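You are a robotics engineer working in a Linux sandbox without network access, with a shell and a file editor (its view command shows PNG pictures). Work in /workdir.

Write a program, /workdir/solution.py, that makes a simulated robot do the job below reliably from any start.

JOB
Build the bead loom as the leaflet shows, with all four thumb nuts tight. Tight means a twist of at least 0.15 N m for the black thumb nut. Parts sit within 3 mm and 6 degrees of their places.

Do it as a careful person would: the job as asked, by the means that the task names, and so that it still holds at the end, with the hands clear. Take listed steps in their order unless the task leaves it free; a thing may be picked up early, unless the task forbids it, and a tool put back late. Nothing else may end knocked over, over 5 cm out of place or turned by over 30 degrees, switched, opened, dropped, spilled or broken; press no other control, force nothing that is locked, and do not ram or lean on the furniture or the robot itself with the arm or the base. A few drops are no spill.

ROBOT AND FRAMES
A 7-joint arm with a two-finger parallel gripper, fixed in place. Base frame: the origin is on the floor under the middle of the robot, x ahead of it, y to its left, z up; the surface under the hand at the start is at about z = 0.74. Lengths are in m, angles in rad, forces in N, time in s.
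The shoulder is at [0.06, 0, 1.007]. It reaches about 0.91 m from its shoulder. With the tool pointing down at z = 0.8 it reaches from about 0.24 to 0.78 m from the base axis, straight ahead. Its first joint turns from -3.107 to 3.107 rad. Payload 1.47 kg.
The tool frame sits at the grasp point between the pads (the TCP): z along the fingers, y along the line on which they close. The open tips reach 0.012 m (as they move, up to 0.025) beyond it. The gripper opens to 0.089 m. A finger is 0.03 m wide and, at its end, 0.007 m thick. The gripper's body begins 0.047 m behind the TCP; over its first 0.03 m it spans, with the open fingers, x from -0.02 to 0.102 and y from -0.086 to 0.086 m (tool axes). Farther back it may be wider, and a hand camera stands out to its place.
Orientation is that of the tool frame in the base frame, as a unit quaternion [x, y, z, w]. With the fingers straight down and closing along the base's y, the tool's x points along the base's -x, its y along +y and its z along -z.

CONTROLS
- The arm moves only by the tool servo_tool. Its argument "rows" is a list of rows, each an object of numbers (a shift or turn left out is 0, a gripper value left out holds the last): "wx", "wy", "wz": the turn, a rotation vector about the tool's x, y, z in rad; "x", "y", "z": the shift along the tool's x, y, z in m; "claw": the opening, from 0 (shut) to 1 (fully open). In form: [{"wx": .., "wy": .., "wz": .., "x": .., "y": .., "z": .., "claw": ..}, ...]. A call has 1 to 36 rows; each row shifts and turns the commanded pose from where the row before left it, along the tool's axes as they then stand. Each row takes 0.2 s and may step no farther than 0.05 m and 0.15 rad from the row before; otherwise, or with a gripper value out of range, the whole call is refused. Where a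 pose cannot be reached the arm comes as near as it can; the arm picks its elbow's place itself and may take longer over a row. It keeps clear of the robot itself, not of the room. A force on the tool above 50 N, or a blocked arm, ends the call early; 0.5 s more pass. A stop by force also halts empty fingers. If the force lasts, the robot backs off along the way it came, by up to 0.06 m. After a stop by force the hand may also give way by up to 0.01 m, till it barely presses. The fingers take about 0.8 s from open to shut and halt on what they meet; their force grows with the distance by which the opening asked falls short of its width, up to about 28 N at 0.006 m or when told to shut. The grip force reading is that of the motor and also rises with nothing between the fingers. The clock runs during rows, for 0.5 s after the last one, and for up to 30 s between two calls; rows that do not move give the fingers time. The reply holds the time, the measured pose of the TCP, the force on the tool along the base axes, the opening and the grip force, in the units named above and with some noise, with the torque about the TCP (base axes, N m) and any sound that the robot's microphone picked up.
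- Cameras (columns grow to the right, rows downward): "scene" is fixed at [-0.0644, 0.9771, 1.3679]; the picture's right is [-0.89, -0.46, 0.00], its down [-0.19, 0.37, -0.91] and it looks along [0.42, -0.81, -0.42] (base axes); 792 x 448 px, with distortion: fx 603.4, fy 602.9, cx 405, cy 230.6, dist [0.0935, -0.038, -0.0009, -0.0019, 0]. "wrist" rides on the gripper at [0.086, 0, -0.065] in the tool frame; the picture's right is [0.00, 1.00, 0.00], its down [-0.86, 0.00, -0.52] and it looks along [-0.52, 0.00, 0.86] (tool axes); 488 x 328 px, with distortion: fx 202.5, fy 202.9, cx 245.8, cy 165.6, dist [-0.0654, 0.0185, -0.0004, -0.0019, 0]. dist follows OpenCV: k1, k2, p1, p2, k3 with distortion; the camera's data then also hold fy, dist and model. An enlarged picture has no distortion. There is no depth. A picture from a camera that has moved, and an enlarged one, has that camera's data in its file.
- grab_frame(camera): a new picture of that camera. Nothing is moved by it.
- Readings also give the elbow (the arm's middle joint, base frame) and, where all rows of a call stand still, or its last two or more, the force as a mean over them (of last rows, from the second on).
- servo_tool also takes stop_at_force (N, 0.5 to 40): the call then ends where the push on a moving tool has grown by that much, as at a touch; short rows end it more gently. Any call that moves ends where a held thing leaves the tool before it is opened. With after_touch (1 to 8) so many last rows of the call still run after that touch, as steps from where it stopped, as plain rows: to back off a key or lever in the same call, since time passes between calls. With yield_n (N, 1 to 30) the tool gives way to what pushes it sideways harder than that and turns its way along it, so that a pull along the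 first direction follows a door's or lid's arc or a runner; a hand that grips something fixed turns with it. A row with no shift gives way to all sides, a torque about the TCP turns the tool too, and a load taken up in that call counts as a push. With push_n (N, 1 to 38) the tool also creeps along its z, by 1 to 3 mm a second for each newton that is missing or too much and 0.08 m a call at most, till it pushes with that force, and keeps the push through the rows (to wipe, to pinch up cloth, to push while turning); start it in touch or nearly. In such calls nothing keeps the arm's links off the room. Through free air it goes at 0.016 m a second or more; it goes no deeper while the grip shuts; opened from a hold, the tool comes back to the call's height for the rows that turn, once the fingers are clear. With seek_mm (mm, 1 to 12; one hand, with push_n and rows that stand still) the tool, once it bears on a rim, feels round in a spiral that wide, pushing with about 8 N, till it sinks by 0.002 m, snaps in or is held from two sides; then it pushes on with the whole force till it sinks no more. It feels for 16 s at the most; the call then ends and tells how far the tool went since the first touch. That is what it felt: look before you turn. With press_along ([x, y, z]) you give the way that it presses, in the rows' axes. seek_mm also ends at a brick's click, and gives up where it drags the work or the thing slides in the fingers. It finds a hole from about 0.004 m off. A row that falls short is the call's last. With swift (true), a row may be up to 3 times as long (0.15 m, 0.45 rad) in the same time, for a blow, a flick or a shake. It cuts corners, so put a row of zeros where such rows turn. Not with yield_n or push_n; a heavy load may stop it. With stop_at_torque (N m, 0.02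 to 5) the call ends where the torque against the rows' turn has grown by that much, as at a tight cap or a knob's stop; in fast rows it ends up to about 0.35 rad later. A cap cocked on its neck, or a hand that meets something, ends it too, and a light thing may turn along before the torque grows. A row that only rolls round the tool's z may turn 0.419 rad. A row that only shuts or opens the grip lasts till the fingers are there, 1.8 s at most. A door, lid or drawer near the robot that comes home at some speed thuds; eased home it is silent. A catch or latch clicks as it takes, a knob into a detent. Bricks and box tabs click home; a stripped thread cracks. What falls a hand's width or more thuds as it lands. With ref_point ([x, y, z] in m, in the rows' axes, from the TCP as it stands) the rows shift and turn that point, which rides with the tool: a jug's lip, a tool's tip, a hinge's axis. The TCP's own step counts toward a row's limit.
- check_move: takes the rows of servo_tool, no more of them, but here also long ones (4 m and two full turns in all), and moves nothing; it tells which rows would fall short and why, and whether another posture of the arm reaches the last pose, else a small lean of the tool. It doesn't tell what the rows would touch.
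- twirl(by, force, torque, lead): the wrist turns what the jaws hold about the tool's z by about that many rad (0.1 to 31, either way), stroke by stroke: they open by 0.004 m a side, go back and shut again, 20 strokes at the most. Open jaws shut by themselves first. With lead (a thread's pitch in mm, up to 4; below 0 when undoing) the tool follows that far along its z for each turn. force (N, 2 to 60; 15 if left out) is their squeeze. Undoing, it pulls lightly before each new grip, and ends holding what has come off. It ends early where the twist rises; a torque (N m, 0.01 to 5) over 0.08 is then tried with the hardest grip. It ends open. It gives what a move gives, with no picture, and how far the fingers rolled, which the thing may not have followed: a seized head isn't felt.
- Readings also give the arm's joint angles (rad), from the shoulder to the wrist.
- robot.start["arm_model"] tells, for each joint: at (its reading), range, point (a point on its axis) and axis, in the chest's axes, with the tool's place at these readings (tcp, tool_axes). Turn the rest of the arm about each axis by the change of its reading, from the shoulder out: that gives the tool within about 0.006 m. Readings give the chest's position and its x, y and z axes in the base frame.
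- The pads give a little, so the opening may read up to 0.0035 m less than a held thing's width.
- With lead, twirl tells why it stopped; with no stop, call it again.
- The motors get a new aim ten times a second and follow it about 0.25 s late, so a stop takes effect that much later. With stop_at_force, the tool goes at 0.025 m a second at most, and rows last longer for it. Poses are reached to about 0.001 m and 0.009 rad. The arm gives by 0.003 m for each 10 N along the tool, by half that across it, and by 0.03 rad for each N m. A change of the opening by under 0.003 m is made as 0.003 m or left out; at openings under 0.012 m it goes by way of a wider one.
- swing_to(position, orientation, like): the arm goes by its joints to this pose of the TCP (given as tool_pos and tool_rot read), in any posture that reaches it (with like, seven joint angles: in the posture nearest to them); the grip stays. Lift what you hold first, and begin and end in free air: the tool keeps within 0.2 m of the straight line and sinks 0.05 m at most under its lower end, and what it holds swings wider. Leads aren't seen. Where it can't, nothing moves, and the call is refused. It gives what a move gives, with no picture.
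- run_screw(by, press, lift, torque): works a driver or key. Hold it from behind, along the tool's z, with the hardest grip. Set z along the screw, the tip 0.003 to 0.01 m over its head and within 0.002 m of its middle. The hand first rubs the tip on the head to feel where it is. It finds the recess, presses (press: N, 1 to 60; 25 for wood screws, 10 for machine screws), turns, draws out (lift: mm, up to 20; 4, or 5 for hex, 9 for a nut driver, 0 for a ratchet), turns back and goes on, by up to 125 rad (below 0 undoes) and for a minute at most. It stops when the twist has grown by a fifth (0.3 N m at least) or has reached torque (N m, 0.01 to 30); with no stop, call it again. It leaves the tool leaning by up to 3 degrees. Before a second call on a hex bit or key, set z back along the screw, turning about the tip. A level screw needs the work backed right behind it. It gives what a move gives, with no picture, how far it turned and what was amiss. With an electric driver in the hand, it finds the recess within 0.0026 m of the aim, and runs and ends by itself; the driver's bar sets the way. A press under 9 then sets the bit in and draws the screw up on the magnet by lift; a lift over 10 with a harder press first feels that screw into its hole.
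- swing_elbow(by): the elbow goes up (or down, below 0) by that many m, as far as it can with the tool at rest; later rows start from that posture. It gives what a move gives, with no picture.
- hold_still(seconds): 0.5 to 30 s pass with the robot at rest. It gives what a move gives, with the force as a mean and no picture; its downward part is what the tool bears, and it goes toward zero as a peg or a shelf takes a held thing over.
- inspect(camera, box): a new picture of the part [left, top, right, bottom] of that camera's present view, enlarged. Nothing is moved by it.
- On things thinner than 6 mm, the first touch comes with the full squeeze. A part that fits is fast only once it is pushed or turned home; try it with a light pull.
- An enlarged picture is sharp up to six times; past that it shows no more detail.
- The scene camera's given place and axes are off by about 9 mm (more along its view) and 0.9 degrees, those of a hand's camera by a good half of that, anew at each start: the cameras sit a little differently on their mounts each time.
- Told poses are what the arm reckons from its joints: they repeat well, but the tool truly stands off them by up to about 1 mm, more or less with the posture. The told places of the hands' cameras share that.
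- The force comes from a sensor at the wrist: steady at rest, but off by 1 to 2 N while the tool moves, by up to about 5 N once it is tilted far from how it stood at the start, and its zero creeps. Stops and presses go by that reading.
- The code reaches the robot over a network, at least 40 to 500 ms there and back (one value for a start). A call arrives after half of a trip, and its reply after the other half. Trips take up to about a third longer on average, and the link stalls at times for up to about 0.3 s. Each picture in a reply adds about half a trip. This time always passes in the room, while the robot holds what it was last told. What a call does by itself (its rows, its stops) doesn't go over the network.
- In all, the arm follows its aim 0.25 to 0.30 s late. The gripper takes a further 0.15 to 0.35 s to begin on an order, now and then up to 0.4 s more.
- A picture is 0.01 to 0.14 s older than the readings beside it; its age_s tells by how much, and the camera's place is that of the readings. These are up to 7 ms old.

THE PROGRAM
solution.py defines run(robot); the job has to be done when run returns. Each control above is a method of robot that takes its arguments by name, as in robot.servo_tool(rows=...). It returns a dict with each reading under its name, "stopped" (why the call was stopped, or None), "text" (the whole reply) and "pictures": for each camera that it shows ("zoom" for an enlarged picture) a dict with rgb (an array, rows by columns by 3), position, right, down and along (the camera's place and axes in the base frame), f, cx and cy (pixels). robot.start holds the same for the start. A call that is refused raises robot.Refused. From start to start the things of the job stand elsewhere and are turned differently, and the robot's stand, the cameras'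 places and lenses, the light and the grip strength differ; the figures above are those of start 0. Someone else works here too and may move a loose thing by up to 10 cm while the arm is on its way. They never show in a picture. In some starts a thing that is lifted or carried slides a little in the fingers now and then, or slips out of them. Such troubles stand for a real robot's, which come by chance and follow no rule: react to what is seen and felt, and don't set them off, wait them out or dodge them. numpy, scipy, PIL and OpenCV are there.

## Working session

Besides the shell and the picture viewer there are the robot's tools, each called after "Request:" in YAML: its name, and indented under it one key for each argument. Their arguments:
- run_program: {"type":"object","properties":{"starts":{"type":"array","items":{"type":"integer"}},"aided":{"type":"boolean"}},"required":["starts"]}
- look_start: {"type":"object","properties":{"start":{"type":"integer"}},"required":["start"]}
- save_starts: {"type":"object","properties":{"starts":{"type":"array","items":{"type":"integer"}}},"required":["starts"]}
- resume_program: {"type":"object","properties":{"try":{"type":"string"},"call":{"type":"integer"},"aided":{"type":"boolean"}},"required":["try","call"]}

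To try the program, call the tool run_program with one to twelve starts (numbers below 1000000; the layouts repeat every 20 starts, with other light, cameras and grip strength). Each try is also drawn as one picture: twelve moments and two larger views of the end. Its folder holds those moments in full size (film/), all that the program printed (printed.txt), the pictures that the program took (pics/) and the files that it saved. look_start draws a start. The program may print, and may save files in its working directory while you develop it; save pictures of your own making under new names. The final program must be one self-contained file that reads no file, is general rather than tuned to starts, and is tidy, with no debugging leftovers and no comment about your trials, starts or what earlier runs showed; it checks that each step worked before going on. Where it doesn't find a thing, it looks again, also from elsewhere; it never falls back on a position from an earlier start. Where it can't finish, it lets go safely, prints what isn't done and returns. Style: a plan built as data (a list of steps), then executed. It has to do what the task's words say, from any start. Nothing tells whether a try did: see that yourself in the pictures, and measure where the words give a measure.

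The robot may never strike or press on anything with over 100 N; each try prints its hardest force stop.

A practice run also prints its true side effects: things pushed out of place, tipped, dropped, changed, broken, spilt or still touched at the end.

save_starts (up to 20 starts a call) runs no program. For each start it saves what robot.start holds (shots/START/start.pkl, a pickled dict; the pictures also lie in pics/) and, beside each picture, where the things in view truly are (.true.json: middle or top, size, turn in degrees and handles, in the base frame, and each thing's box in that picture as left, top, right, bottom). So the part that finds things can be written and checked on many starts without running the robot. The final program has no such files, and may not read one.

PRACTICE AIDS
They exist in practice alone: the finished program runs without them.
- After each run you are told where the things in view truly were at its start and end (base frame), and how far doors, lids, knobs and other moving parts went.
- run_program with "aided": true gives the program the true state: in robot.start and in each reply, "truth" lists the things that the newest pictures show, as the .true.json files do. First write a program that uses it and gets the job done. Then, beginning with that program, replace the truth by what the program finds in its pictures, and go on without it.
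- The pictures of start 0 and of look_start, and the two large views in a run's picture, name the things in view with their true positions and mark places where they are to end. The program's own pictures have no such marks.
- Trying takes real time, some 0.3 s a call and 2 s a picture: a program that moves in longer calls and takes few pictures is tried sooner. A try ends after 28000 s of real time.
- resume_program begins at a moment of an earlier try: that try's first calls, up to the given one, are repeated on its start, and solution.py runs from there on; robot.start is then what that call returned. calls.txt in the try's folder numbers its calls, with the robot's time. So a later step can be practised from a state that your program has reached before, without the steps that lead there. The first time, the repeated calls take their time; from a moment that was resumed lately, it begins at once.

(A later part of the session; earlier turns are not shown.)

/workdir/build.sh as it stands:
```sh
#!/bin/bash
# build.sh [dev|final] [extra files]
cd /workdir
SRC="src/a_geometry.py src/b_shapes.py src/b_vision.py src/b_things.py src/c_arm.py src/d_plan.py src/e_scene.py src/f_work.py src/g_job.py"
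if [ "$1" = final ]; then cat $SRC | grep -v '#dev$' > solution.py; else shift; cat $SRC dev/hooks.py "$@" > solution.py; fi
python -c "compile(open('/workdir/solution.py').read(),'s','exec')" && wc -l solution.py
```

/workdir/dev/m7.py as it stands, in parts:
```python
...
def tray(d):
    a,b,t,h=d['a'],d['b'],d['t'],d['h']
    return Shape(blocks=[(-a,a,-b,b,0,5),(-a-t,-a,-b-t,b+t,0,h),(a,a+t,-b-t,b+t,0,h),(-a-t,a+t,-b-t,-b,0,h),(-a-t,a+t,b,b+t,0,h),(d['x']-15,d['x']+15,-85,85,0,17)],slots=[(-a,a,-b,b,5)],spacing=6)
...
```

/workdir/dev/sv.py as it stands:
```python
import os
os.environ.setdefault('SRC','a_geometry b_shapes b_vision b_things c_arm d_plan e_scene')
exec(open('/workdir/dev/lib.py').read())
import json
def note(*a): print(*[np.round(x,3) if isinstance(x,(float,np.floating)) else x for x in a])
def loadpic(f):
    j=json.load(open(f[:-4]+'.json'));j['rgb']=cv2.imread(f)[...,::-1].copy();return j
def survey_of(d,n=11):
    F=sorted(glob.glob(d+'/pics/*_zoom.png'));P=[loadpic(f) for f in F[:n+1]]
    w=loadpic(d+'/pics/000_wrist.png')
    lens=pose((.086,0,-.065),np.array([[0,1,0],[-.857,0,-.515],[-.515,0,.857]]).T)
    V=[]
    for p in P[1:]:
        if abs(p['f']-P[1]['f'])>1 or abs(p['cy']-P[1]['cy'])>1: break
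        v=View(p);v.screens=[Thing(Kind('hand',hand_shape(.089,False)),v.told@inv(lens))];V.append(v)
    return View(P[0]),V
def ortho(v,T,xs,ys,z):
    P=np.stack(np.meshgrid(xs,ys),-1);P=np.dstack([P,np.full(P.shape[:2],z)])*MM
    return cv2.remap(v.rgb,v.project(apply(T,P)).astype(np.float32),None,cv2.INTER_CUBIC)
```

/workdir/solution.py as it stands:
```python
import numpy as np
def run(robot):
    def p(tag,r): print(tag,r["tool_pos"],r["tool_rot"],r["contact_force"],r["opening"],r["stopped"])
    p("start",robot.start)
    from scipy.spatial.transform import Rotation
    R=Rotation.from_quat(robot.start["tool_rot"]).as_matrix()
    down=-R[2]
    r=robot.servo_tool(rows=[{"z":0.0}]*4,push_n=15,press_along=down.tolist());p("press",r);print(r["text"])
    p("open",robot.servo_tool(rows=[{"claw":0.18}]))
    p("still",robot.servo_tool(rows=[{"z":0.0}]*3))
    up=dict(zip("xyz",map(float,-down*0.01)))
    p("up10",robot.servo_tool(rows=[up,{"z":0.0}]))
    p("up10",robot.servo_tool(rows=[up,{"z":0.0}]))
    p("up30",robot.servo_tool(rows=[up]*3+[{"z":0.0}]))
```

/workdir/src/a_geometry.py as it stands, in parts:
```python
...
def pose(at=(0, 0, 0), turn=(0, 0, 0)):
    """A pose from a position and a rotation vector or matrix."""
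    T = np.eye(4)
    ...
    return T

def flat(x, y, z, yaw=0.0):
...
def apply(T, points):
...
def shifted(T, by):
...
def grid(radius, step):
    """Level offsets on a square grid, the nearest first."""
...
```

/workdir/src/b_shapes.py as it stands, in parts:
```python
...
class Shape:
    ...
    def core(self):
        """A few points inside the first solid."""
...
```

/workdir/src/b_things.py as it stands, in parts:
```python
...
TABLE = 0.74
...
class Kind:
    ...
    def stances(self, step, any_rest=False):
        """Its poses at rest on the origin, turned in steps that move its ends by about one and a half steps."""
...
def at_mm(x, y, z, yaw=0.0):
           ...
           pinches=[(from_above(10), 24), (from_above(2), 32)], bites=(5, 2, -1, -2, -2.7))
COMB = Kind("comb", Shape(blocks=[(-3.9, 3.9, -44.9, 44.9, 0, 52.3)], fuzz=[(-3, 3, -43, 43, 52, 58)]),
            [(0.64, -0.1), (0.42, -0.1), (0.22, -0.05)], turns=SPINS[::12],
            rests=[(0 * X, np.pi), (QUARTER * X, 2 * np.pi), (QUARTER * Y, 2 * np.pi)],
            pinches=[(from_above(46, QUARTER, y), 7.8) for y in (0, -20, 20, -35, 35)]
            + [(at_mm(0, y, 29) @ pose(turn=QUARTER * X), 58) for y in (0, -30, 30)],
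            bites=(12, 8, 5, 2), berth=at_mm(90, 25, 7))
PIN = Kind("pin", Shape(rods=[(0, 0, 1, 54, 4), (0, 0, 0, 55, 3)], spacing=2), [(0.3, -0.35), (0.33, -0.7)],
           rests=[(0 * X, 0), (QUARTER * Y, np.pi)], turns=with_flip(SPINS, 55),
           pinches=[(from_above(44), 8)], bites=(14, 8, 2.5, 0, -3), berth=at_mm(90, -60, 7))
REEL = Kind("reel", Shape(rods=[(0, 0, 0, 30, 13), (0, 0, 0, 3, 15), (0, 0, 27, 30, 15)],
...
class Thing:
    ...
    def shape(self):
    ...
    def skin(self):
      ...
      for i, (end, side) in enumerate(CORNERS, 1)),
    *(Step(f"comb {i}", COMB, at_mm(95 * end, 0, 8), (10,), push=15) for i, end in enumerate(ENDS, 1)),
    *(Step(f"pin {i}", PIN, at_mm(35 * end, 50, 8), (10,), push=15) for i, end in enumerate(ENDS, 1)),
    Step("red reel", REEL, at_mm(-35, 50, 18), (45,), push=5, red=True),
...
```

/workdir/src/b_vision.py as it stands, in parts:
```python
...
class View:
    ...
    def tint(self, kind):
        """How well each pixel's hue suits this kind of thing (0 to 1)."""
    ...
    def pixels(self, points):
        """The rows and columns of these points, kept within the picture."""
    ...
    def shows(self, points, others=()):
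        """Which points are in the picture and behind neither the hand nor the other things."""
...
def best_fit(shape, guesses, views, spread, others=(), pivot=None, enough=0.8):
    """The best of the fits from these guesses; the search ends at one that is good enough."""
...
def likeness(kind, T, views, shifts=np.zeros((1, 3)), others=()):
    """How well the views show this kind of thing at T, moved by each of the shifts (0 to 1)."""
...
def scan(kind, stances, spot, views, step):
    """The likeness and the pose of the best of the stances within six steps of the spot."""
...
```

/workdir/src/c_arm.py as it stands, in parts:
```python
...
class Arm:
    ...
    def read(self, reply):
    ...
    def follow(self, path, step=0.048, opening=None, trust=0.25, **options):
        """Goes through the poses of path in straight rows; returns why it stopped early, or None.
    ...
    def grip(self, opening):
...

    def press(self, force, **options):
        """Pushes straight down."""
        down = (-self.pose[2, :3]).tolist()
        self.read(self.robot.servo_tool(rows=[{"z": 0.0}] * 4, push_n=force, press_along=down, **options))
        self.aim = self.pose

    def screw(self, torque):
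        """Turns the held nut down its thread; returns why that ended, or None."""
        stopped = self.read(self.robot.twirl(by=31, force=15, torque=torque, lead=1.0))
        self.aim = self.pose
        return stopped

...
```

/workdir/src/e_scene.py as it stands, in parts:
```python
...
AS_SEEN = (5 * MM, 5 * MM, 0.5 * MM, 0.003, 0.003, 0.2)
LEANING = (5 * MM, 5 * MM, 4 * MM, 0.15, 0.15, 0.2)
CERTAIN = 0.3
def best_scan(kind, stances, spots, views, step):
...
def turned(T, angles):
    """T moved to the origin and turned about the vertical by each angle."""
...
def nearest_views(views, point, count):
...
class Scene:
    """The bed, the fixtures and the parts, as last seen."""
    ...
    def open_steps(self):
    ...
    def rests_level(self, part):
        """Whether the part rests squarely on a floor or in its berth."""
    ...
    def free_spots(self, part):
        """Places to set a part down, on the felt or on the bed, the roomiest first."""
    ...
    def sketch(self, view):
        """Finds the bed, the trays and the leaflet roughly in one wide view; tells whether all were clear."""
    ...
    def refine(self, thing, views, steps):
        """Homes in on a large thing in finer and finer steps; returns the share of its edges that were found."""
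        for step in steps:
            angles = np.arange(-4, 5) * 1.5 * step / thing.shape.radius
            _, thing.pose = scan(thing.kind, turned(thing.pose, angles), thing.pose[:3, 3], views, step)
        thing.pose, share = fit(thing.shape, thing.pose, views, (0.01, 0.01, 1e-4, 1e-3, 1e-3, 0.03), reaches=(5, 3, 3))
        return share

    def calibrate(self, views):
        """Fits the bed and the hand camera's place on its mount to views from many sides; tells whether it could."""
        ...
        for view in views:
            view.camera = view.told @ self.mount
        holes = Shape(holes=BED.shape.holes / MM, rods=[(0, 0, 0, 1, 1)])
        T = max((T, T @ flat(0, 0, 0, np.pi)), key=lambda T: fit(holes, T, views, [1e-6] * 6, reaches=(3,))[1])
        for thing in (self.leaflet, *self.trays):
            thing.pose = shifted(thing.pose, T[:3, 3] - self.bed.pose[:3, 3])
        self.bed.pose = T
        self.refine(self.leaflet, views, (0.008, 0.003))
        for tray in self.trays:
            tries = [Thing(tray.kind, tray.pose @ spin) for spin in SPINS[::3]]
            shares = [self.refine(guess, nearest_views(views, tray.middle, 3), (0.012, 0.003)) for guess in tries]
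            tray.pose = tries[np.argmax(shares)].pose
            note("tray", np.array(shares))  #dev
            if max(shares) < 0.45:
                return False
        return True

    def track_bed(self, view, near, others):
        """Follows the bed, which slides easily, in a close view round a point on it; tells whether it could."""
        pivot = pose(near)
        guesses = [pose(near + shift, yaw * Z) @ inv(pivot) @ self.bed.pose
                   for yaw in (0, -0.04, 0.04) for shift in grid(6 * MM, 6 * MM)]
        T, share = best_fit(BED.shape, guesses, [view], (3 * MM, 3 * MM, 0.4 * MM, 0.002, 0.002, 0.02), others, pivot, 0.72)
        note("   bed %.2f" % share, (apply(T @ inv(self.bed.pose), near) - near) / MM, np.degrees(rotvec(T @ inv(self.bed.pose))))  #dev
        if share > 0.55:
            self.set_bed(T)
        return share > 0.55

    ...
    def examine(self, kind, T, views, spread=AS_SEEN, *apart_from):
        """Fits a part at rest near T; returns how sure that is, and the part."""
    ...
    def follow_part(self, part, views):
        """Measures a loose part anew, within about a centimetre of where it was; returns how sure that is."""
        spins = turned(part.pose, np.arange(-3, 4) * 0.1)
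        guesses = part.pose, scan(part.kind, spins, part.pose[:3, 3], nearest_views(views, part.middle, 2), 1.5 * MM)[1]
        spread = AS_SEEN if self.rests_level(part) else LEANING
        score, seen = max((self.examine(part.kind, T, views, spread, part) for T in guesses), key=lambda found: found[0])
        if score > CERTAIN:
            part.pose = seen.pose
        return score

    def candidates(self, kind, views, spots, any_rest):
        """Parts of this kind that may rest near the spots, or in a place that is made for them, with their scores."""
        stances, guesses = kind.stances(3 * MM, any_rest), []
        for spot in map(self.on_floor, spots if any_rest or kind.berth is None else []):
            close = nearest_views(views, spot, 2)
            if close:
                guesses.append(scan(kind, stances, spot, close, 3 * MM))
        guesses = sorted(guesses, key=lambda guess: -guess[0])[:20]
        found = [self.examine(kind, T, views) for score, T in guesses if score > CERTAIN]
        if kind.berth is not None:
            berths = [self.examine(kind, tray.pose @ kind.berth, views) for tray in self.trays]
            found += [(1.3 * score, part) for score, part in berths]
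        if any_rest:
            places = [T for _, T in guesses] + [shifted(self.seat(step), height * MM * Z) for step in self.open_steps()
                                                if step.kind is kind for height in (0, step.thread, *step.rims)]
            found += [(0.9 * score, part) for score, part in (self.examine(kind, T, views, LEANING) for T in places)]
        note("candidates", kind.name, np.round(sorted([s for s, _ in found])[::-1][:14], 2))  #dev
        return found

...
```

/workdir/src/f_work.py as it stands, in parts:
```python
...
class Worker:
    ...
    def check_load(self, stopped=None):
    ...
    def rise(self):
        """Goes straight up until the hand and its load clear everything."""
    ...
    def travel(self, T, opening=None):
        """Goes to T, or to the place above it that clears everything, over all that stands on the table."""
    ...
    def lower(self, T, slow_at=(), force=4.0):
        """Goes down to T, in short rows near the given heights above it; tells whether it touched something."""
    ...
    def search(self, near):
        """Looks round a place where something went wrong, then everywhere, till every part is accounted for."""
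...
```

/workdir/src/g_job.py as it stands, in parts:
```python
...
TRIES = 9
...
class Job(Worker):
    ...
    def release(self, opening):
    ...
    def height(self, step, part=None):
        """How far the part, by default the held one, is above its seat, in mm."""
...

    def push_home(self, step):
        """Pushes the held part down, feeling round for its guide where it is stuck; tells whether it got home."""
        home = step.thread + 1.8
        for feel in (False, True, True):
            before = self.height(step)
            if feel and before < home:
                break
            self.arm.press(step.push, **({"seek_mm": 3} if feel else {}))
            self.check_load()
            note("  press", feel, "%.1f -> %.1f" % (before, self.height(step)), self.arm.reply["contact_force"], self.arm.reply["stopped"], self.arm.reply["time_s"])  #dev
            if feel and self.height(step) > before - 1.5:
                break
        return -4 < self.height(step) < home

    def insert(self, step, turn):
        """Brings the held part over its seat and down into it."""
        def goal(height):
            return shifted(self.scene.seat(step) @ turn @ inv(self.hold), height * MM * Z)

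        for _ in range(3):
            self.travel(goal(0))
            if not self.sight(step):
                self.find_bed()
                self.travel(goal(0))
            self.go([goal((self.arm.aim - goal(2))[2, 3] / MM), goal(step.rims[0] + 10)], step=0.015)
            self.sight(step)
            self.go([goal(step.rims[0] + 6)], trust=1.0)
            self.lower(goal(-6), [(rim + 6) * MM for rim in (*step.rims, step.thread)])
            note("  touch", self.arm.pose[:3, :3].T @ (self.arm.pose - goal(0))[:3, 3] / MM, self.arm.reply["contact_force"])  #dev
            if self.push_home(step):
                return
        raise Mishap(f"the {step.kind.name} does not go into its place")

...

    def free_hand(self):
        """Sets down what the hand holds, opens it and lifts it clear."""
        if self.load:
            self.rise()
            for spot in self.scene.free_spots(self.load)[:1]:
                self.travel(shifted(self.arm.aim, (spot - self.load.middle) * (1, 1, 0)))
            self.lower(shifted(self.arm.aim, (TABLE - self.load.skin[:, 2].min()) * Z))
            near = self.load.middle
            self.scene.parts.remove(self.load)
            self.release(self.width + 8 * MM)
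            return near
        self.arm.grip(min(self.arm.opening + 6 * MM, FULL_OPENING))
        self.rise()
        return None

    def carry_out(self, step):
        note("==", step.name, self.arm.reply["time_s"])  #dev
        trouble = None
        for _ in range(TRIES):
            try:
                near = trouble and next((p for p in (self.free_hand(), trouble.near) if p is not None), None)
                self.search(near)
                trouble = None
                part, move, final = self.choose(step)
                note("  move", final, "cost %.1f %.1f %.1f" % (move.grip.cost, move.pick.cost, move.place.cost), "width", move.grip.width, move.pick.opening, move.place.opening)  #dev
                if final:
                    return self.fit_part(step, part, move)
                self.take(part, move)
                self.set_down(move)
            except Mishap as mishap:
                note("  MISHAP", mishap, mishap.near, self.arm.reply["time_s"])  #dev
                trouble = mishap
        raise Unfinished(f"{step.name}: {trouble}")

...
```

```bash
cd /workdir; python - <<'E'
p='src/b_things.py';s=open(p).read()
s=s.replace("fuzz=[(-3, 3, -43, 43, 52, 58)]","fuzz=[(-3, 3, -44.9, 44.9, 52, 58)]")
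s=s.replace('''at_mm(35 * end, 50, 8), (10,), push=15)''','''at_mm(35 * end, 50, 6), (12,), push=10)''')
s=s.replace('''at_mm(95 * end, 0, 8), (10,), push=15)''','''at_mm(95 * end, 0, 8), (10,), push=10)''')
s=s.replace("berth=at_mm(90, -60, 7)","berth=at_mm(90, -60, 6.8)")
open(p,'w').write(s)

p='src/c_arm.py';s=open(p).read()
a=s.index("    def press(");b=s.index("    def screw(")
s=s[:a]+'''    def seek(self):
        """Bears down and feels round in a small spiral until the held part sinks into its guide."""
        down = (-self.pose[2, :3]).tolist()
        stopped = self.read(self.robot.servo_tool(rows=[{"z": 0.0}] * 4, push_n=8, seek_mm=3, press_along=down))
        self.aim = self.pose
        return stopped

'''+s[b:]
open(p,'w').write(s)

p='src/e_scene.py';s=open(p).read()
a=s.index("        for tray in self.trays:\n            tries");b=s.index("    def track_bed")
s=s[:a]+'''        return all(self.place_tray(tray, nearest_views(views, tray.middle, 3)) for tray in self.trays)

    def place_tray(self, tray, views):
        """Fits a tray, with its holder at the end that shows no felt; tells whether it could."""
        def felt(T):
            top = apply(T, [(0.09, y, 0.017) for y in np.linspace(-0.08, 0.08, 17)])
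            return np.mean(np.concatenate([view.tint(tray.kind)[view.pixels(top[view.shows(top)])] for view in views] + [[0.5]]))

        _, T = best_scan(tray.kind, tray.kind.stances(4 * MM), tray.pose[:3, 3] + grid(0.048, 0.048), views, 4 * MM)
        tray.pose = min(T, T @ flat(0, 0, 0, np.pi), key=felt)
        share = self.refine(tray, views, (2 * MM,))
        note("tray", share, felt(T), felt(T @ flat(0, 0, 0, np.pi)))  #dev
        return share > 0.45

'''+s[b:]
a=s.index("        spins = turned(part.pose");b=s.index("        if score > CERTAIN:\n            part.pose")
s=s[:a]+'''        spread = AS_SEEN if self.rests_level(part) else LEANING
        score, seen = self.examine(part.kind, part.pose, views, np.divide(spread, 3), part)
        spins = turned(part.pose, np.arange(-3, 4) * 0.1)
        _, T = scan(part.kind, spins, part.pose[:3, 3], nearest_views(views, part.middle, 2), 1.5 * MM)
        moved = self.examine(part.kind, T, views, spread, part)
        if moved[0] > score + 0.06:
            score, seen = moved
'''+s[b:]
open(p,'w').write(s)

p='src/g_job.py';s=open(p).read()
a=s.index("    def push_home");b=s.index("    def insert(")
s=s[:a]+'''    def bear_down(self, step, force):
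        """Lowers the held part straight toward its seat until that takes this force."""
        below = 4 + force
        marks = (*step.rims, step.thread, self.height(step))
        self.lower(shifted(self.arm.aim, -(self.height(step) + below) * MM * Z), [(mark + below) * MM for mark in marks], force)
        note("  bear", force, "%.1f" % self.height(step), self.arm.reply["contact_force"], self.arm.reply["stopped"] is not None)  #dev

    def push_home(self, step):
        """Pushes the held part down, feeling round for its guide where it is stuck; tells whether it got in."""
        entered = (step.rims[-1] + step.thread) / 2
        self.bear_down(step, 4.0)
        for _ in range(3):
            if self.height(step) > step.thread + 1.2:
                self.bear_down(step, step.push)
            stuck = self.height(step)
            if stuck < entered:
                break
            self.check_load(self.arm.seek())
            note("  seek %.1f" % self.height(step), self.arm.reply["stopped"], self.arm.reply["time_s"])  #dev
            self.bear_down(step, 3.0)
            if self.height(step) > stuck - 1.5:
                break
        return -6 < self.height(step) < entered

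'''+s[b:]
a=s.index("            self.lower(goal(-6)");b=s.index("            if self.push_home(step):\n                return\n")
s=s[:a]+'''            note("  above", self.arm.pose[:3, :3].T @ (self.arm.pose - goal(step.rims[0] + 6))[:3, 3] / MM)  #dev
            self.arm.follow([goal(step.rims[0] + 5)])
'''+s[b:]
s=s.replace('''        for _ in range(TRIES):
            try:
                near = trouble and next((p for p in (self.free_hand(), trouble.near) if p is not None), None)
                self.search(near)
                trouble = None
''','''        for _ in range(TRIES):
            try:
                self.search(self.recover(trouble) if trouble else None)
                trouble = None
                if step not in self.scene.open_steps():
                    return
''')
a=s.index("    def free_hand");b=s.index("    def carry_out")
s=s[:a]+'''    def free_hand(self):
        """Sets down what the hand holds, opens it and lifts it clear."""
        part = self.load
        if part is None:
            self.arm.grip(self.arm.opening + 6 * MM)
            return self.rise()
        self.rise()
        for spot in self.scene.free_spots(part)[:1]:
            self.travel(shifted(self.arm.aim, (spot - part.middle) * (1, 1, 0)))
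        self.lower(shifted(self.arm.aim, (TABLE - 5 * MM - part.skin[:, 2].min()) * Z))
        self.scene.parts.remove(part)
        self.release(self.width + 8 * MM)

    def recover(self, mishap):
        """Frees the hand after a mishap; returns the place that needs a look, if any."""
        part = self.load
        self.free_hand()
        return part.middle if part else mishap.near

'''+s[b:]
open(p,'w').write(s)
E
cat > /tmp/a.py <<'E'
exec(open('/workdir/dev/sv.py').read())
for d in sys.argv[1:]:
    o,V=survey_of(d);s=Scene();s.sketch(o);t=time.time();print(d,s.calibrate(V),time.time()-t)
    print([round(s.examine(k,t.pose@k.berth,V)[0],2) for t in s.trays for k in (COMB,PIN)])
E
python /tmp/a.py runs/010* > /tmp/o1 & python /tmp/a.py runs/011* > /tmp/o2; wait; cat /tmp/o1 /tmp/o2 | grep -v "sketch\|calib"
```

```text
tray 0.72 0.022 0.564
tray 0.834 0.034 0.723
runs/010_start0 True 7.060596466064453
[np.float64(0.44), np.float64(0.51), np.float64(0.43), np.float64(0.42)]
tray 0.784 0.029 0.579
tray 0.647 0.081 0.619
runs/010_start1 True 6.441956281661987
[np.float64(0.7), np.float64(0.55), np.float64(0.46), np.float64(0.39)]
tray 0.763 0.026 0.656
tray 0.726 0.575 0.069
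runs/010_start10 True 6.665913820266724
[np.float64(0.51), np.float64(0.51), np.float64(0.35), np.float64(0.47)]
tray 0.706 0.55 0.027
tray 0.838 0.036 0.614
runs/010_start15 True 7.283693313598633
[np.float64(0.52), np.float64(0.49), np.float64(0.53), np.float64(0.39)]
tray 0.824 0.03 0.403
tray 0.738 0.085 0.518
runs/011_start2 True 6.606318712234497
[np.float64(0.55), np.float64(0.49), np.float64(0.63), np.float64(0.44)]
tray 0.781 0.025 0.535
tray 0.755 0.045 0.681
runs/011_start3 True 6.154515504837036
[np.float64(0.57), np.float64(0.56), np.float64(0.51), np.float64(0.48)]
tray 0.726 0.021 0.463
tray 0.857 0.049 0.625
runs/011_start4 True 6.820274591445923
[np.float64(0.59), np.float64(0.41), np.float64(0.56), np.float64(0.56)]
tray 0.827 0.027 0.486
tray 0.762 0.032 0.576
runs/011_start5 True 7.235803842544556
[np.float64(0.5), np.float64(0.53), np.float64(0.41), np.float64(0.25)]
tray 0.698 0.025 0.517
tray 0.426 0.05 0.718
runs/011_start6 False 7.1427178382873535
[np.float64(0.6), np.float64(0.51), np.float64(0.46), np.float64(0.57)]
tray 0.837 0.018 0.605
tray 0.833 0.029 0.505
runs/011_start8 True 7.104219436645508
[np.float64(0.77), np.float64(0.39), np.float64(0.56), np.float64(0.46)]
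```

```bash
cd /workdir; python - <<'E'
p='src/e_scene.py';s=open(p).read()
s=s.replace('''        thing.pose, share = fit(thing.shape, thing.pose, views, (0.01, 0.01, 1e-4, 1e-3, 1e-3, 0.03), reaches=(5, 3, 3))
''','''        guesses = [shifted(thing.pose, offset) for offset in grid(4 * MM, 4 * MM)]
        thing.pose, share = best_fit(thing.shape, guesses, views, (0.01, 0.01, 1e-4, 1e-3, 1e-3, 0.03), enough=0.7)
''')
s=s.replace("(1.3 * score, part) for score, part in berths","(1.6 * score, part) for score, part in berths")
open(p,'w').write(s)
E
cat >> /tmp/a.py <<'E'
    for t in s.trays:
        sc,p=s.examine(PIN,t.pose@PIN.berth,V)
        for v in nearest_views(V,p.middle,4): print('   ',v.hue[v.pixels(apply(p.pose,PIN.shape.core[::2]))].mean(0),v.rgb[v.pixels(apply(p.pose,PIN.shape.core[::2]))].mean(0).round(),v.tint(PIN)[v.pixels(apply(p.pose,PIN.shape.core[::2]))].mean().round(2),likeness(PIN,p.pose,[v]))
E
python /tmp/a.py runs/010*[01] runs/011*6 > /tmp/o1 & python /tmp/a.py runs/011*[2458] > /tmp/o2; wait; cat /tmp/o1 /tmp/o2 | grep -v "sketch\|calib"
```

```text
tray 0.733 0.022 0.564
tray 0.843 0.034 0.723
runs/010_start0 True 9.31394076347351
[np.float64(0.44), np.float64(0.51), np.float64(0.43), np.float64(0.42)]
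    [ 0.371 -0.777] [98. 62. 17.] 0.81 [0.675]
    [ 0.227 -0.926] [74. 55. 10.] 0.46 [0.438]
    [ 0.386 -0.464] [58. 33. 13.] 0.86 [0.66]
tray 0.785 0.029 0.579
tray 0.65 0.081 0.619
runs/010_start1 True 7.794517517089844
[np.float64(0.7), np.float64(0.55), np.float64(0.46), np.float64(0.39)]
    [ 0.316 -0.567] [115.  84.  42.] 0.82 [0.692]
    [ 0.254 -0.788] [66. 47. 10.] 0.71 [0.653]
    [ 0.061 -0.18 ] [228. 219. 185.] 0.5 [0.418]
    [ 0.358 -0.372] [61. 36. 19.] 0.84 [0.723]
tray 0.773 0.026 0.656
tray 0.757 0.575 0.069
runs/010_start10 True 8.334521293640137
[np.float64(0.51), np.float64(0.51), np.float64(0.35), np.float64(0.47)]
    [ 0.323 -0.586] [97. 69. 33.] 0.86 [0.662]
    [ 0.221 -0.798] [63. 47. 10.] 0.66 [0.608]
    [ 0.223 -0.608] [176. 140.  66.] 0.86 [0.72]
tray 0.746 0.025 0.517
tray 0.834 0.05 0.718
runs/011_start6 True 7.654381990432739
[np.float64(0.6), np.float64(0.51), np.float64(0.47), np.float64(0.56)]
    [ 0.359 -0.738] [85. 54. 15.] 0.83 [0.634]
    [ 0.265 -0.859] [79. 56. 12.] 0.67 [0.555]
    [ 0.392 -0.482] [77. 49. 24.] 0.83 [0.707]
tray 0.826 0.03 0.403
tray 0.766 0.085 0.518
runs/011_start2 True 8.028760433197021
[np.float64(0.56), np.float64(0.49), np.float64(0.63), np.float64(0.44)]
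    [ 0.257 -0.611] [104.  79.  35.] 0.83 [0.565]
    [ 0.198 -0.796] [78. 61. 16.] 0.67 [0.599]
    [ 0.168 -0.647] [127. 106.  45.] 0.77 [0.64]
tray 0.748 0.021 0.463
tray 0.855 0.049 0.625
runs/011_start4 True 7.810283184051514
[np.float64(0.59), np.float64(0.41), np.float64(0.56), np.float64(0.56)]
    [ 0.353 -0.799] [107.  70.  20.] 0.76 [0.659]
    [ 0.176 -0.997] [85. 69. 13.] 0.37 [0.372]
    [ 0.375 -0.522] [81. 52. 21.] 0.85 [0.746]
tray 0.819 0.027 0.486
tray 0.761 0.032 0.576
runs/011_start5 True 7.856159448623657
[np.float64(0.5), np.float64(0.53), np.float64(0.41), np.float64(0.25)]
    [ 0.324 -0.661] [99. 69. 27.] 0.87 [0.705]
    [ 0.185 -0.87 ] [68. 54. 10.] 0.52 [0.489]
    [ 0.245 -0.561] [126.  95.  43.] 0.88 [0.595]
tray 0.834 0.018 0.605
tray 0.83 0.029 0.505
runs/011_start8 True 7.58954644203186
[np.float64(0.77), np.float64(0.39), np.float64(0.56), np.float64(0.48)]
    [ 0.406 -0.758] [116.  73.  26.] 0.78 [0.557]
    [ 0.323 -0.92 ] [82. 54.  9.] 0.52 [0.471]
    [ 0.403 -0.613] [96. 60. 22.] 0.79 [0.665]
```

```bash
cd /workdir; sed -i 's/\[(0.3, -0.35), (0.33, -0.7)\]/[(0.33, -0.58), (0.24, -0.86)]/' src/b_things.py; ./build.sh dev; cat > dev/sum.py <<'E'
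import sys,glob,re
for d in sorted(glob.glob(f'/workdir/runs/{sys.argv[1]}_*'),key=lambda d:int(d.split('start')[1])):
    L=open(d+'/log.txt').read().split('\n');step=''
    print('####',d.split('/')[-1],open(d+'/printed.txt').read().strip()[-200:].replace('\n',' | '))
    for l in L:
        if l.startswith('=='): step=l[3:]
        if re.search('MISHAP|STOP|seek|gone|END|regrip|move False|no viewpoint|DROP',l) or ('adopt' in l and step): print('  ',step,'|',l.strip()[:150])
E
```

```text
1563 solution.py
```

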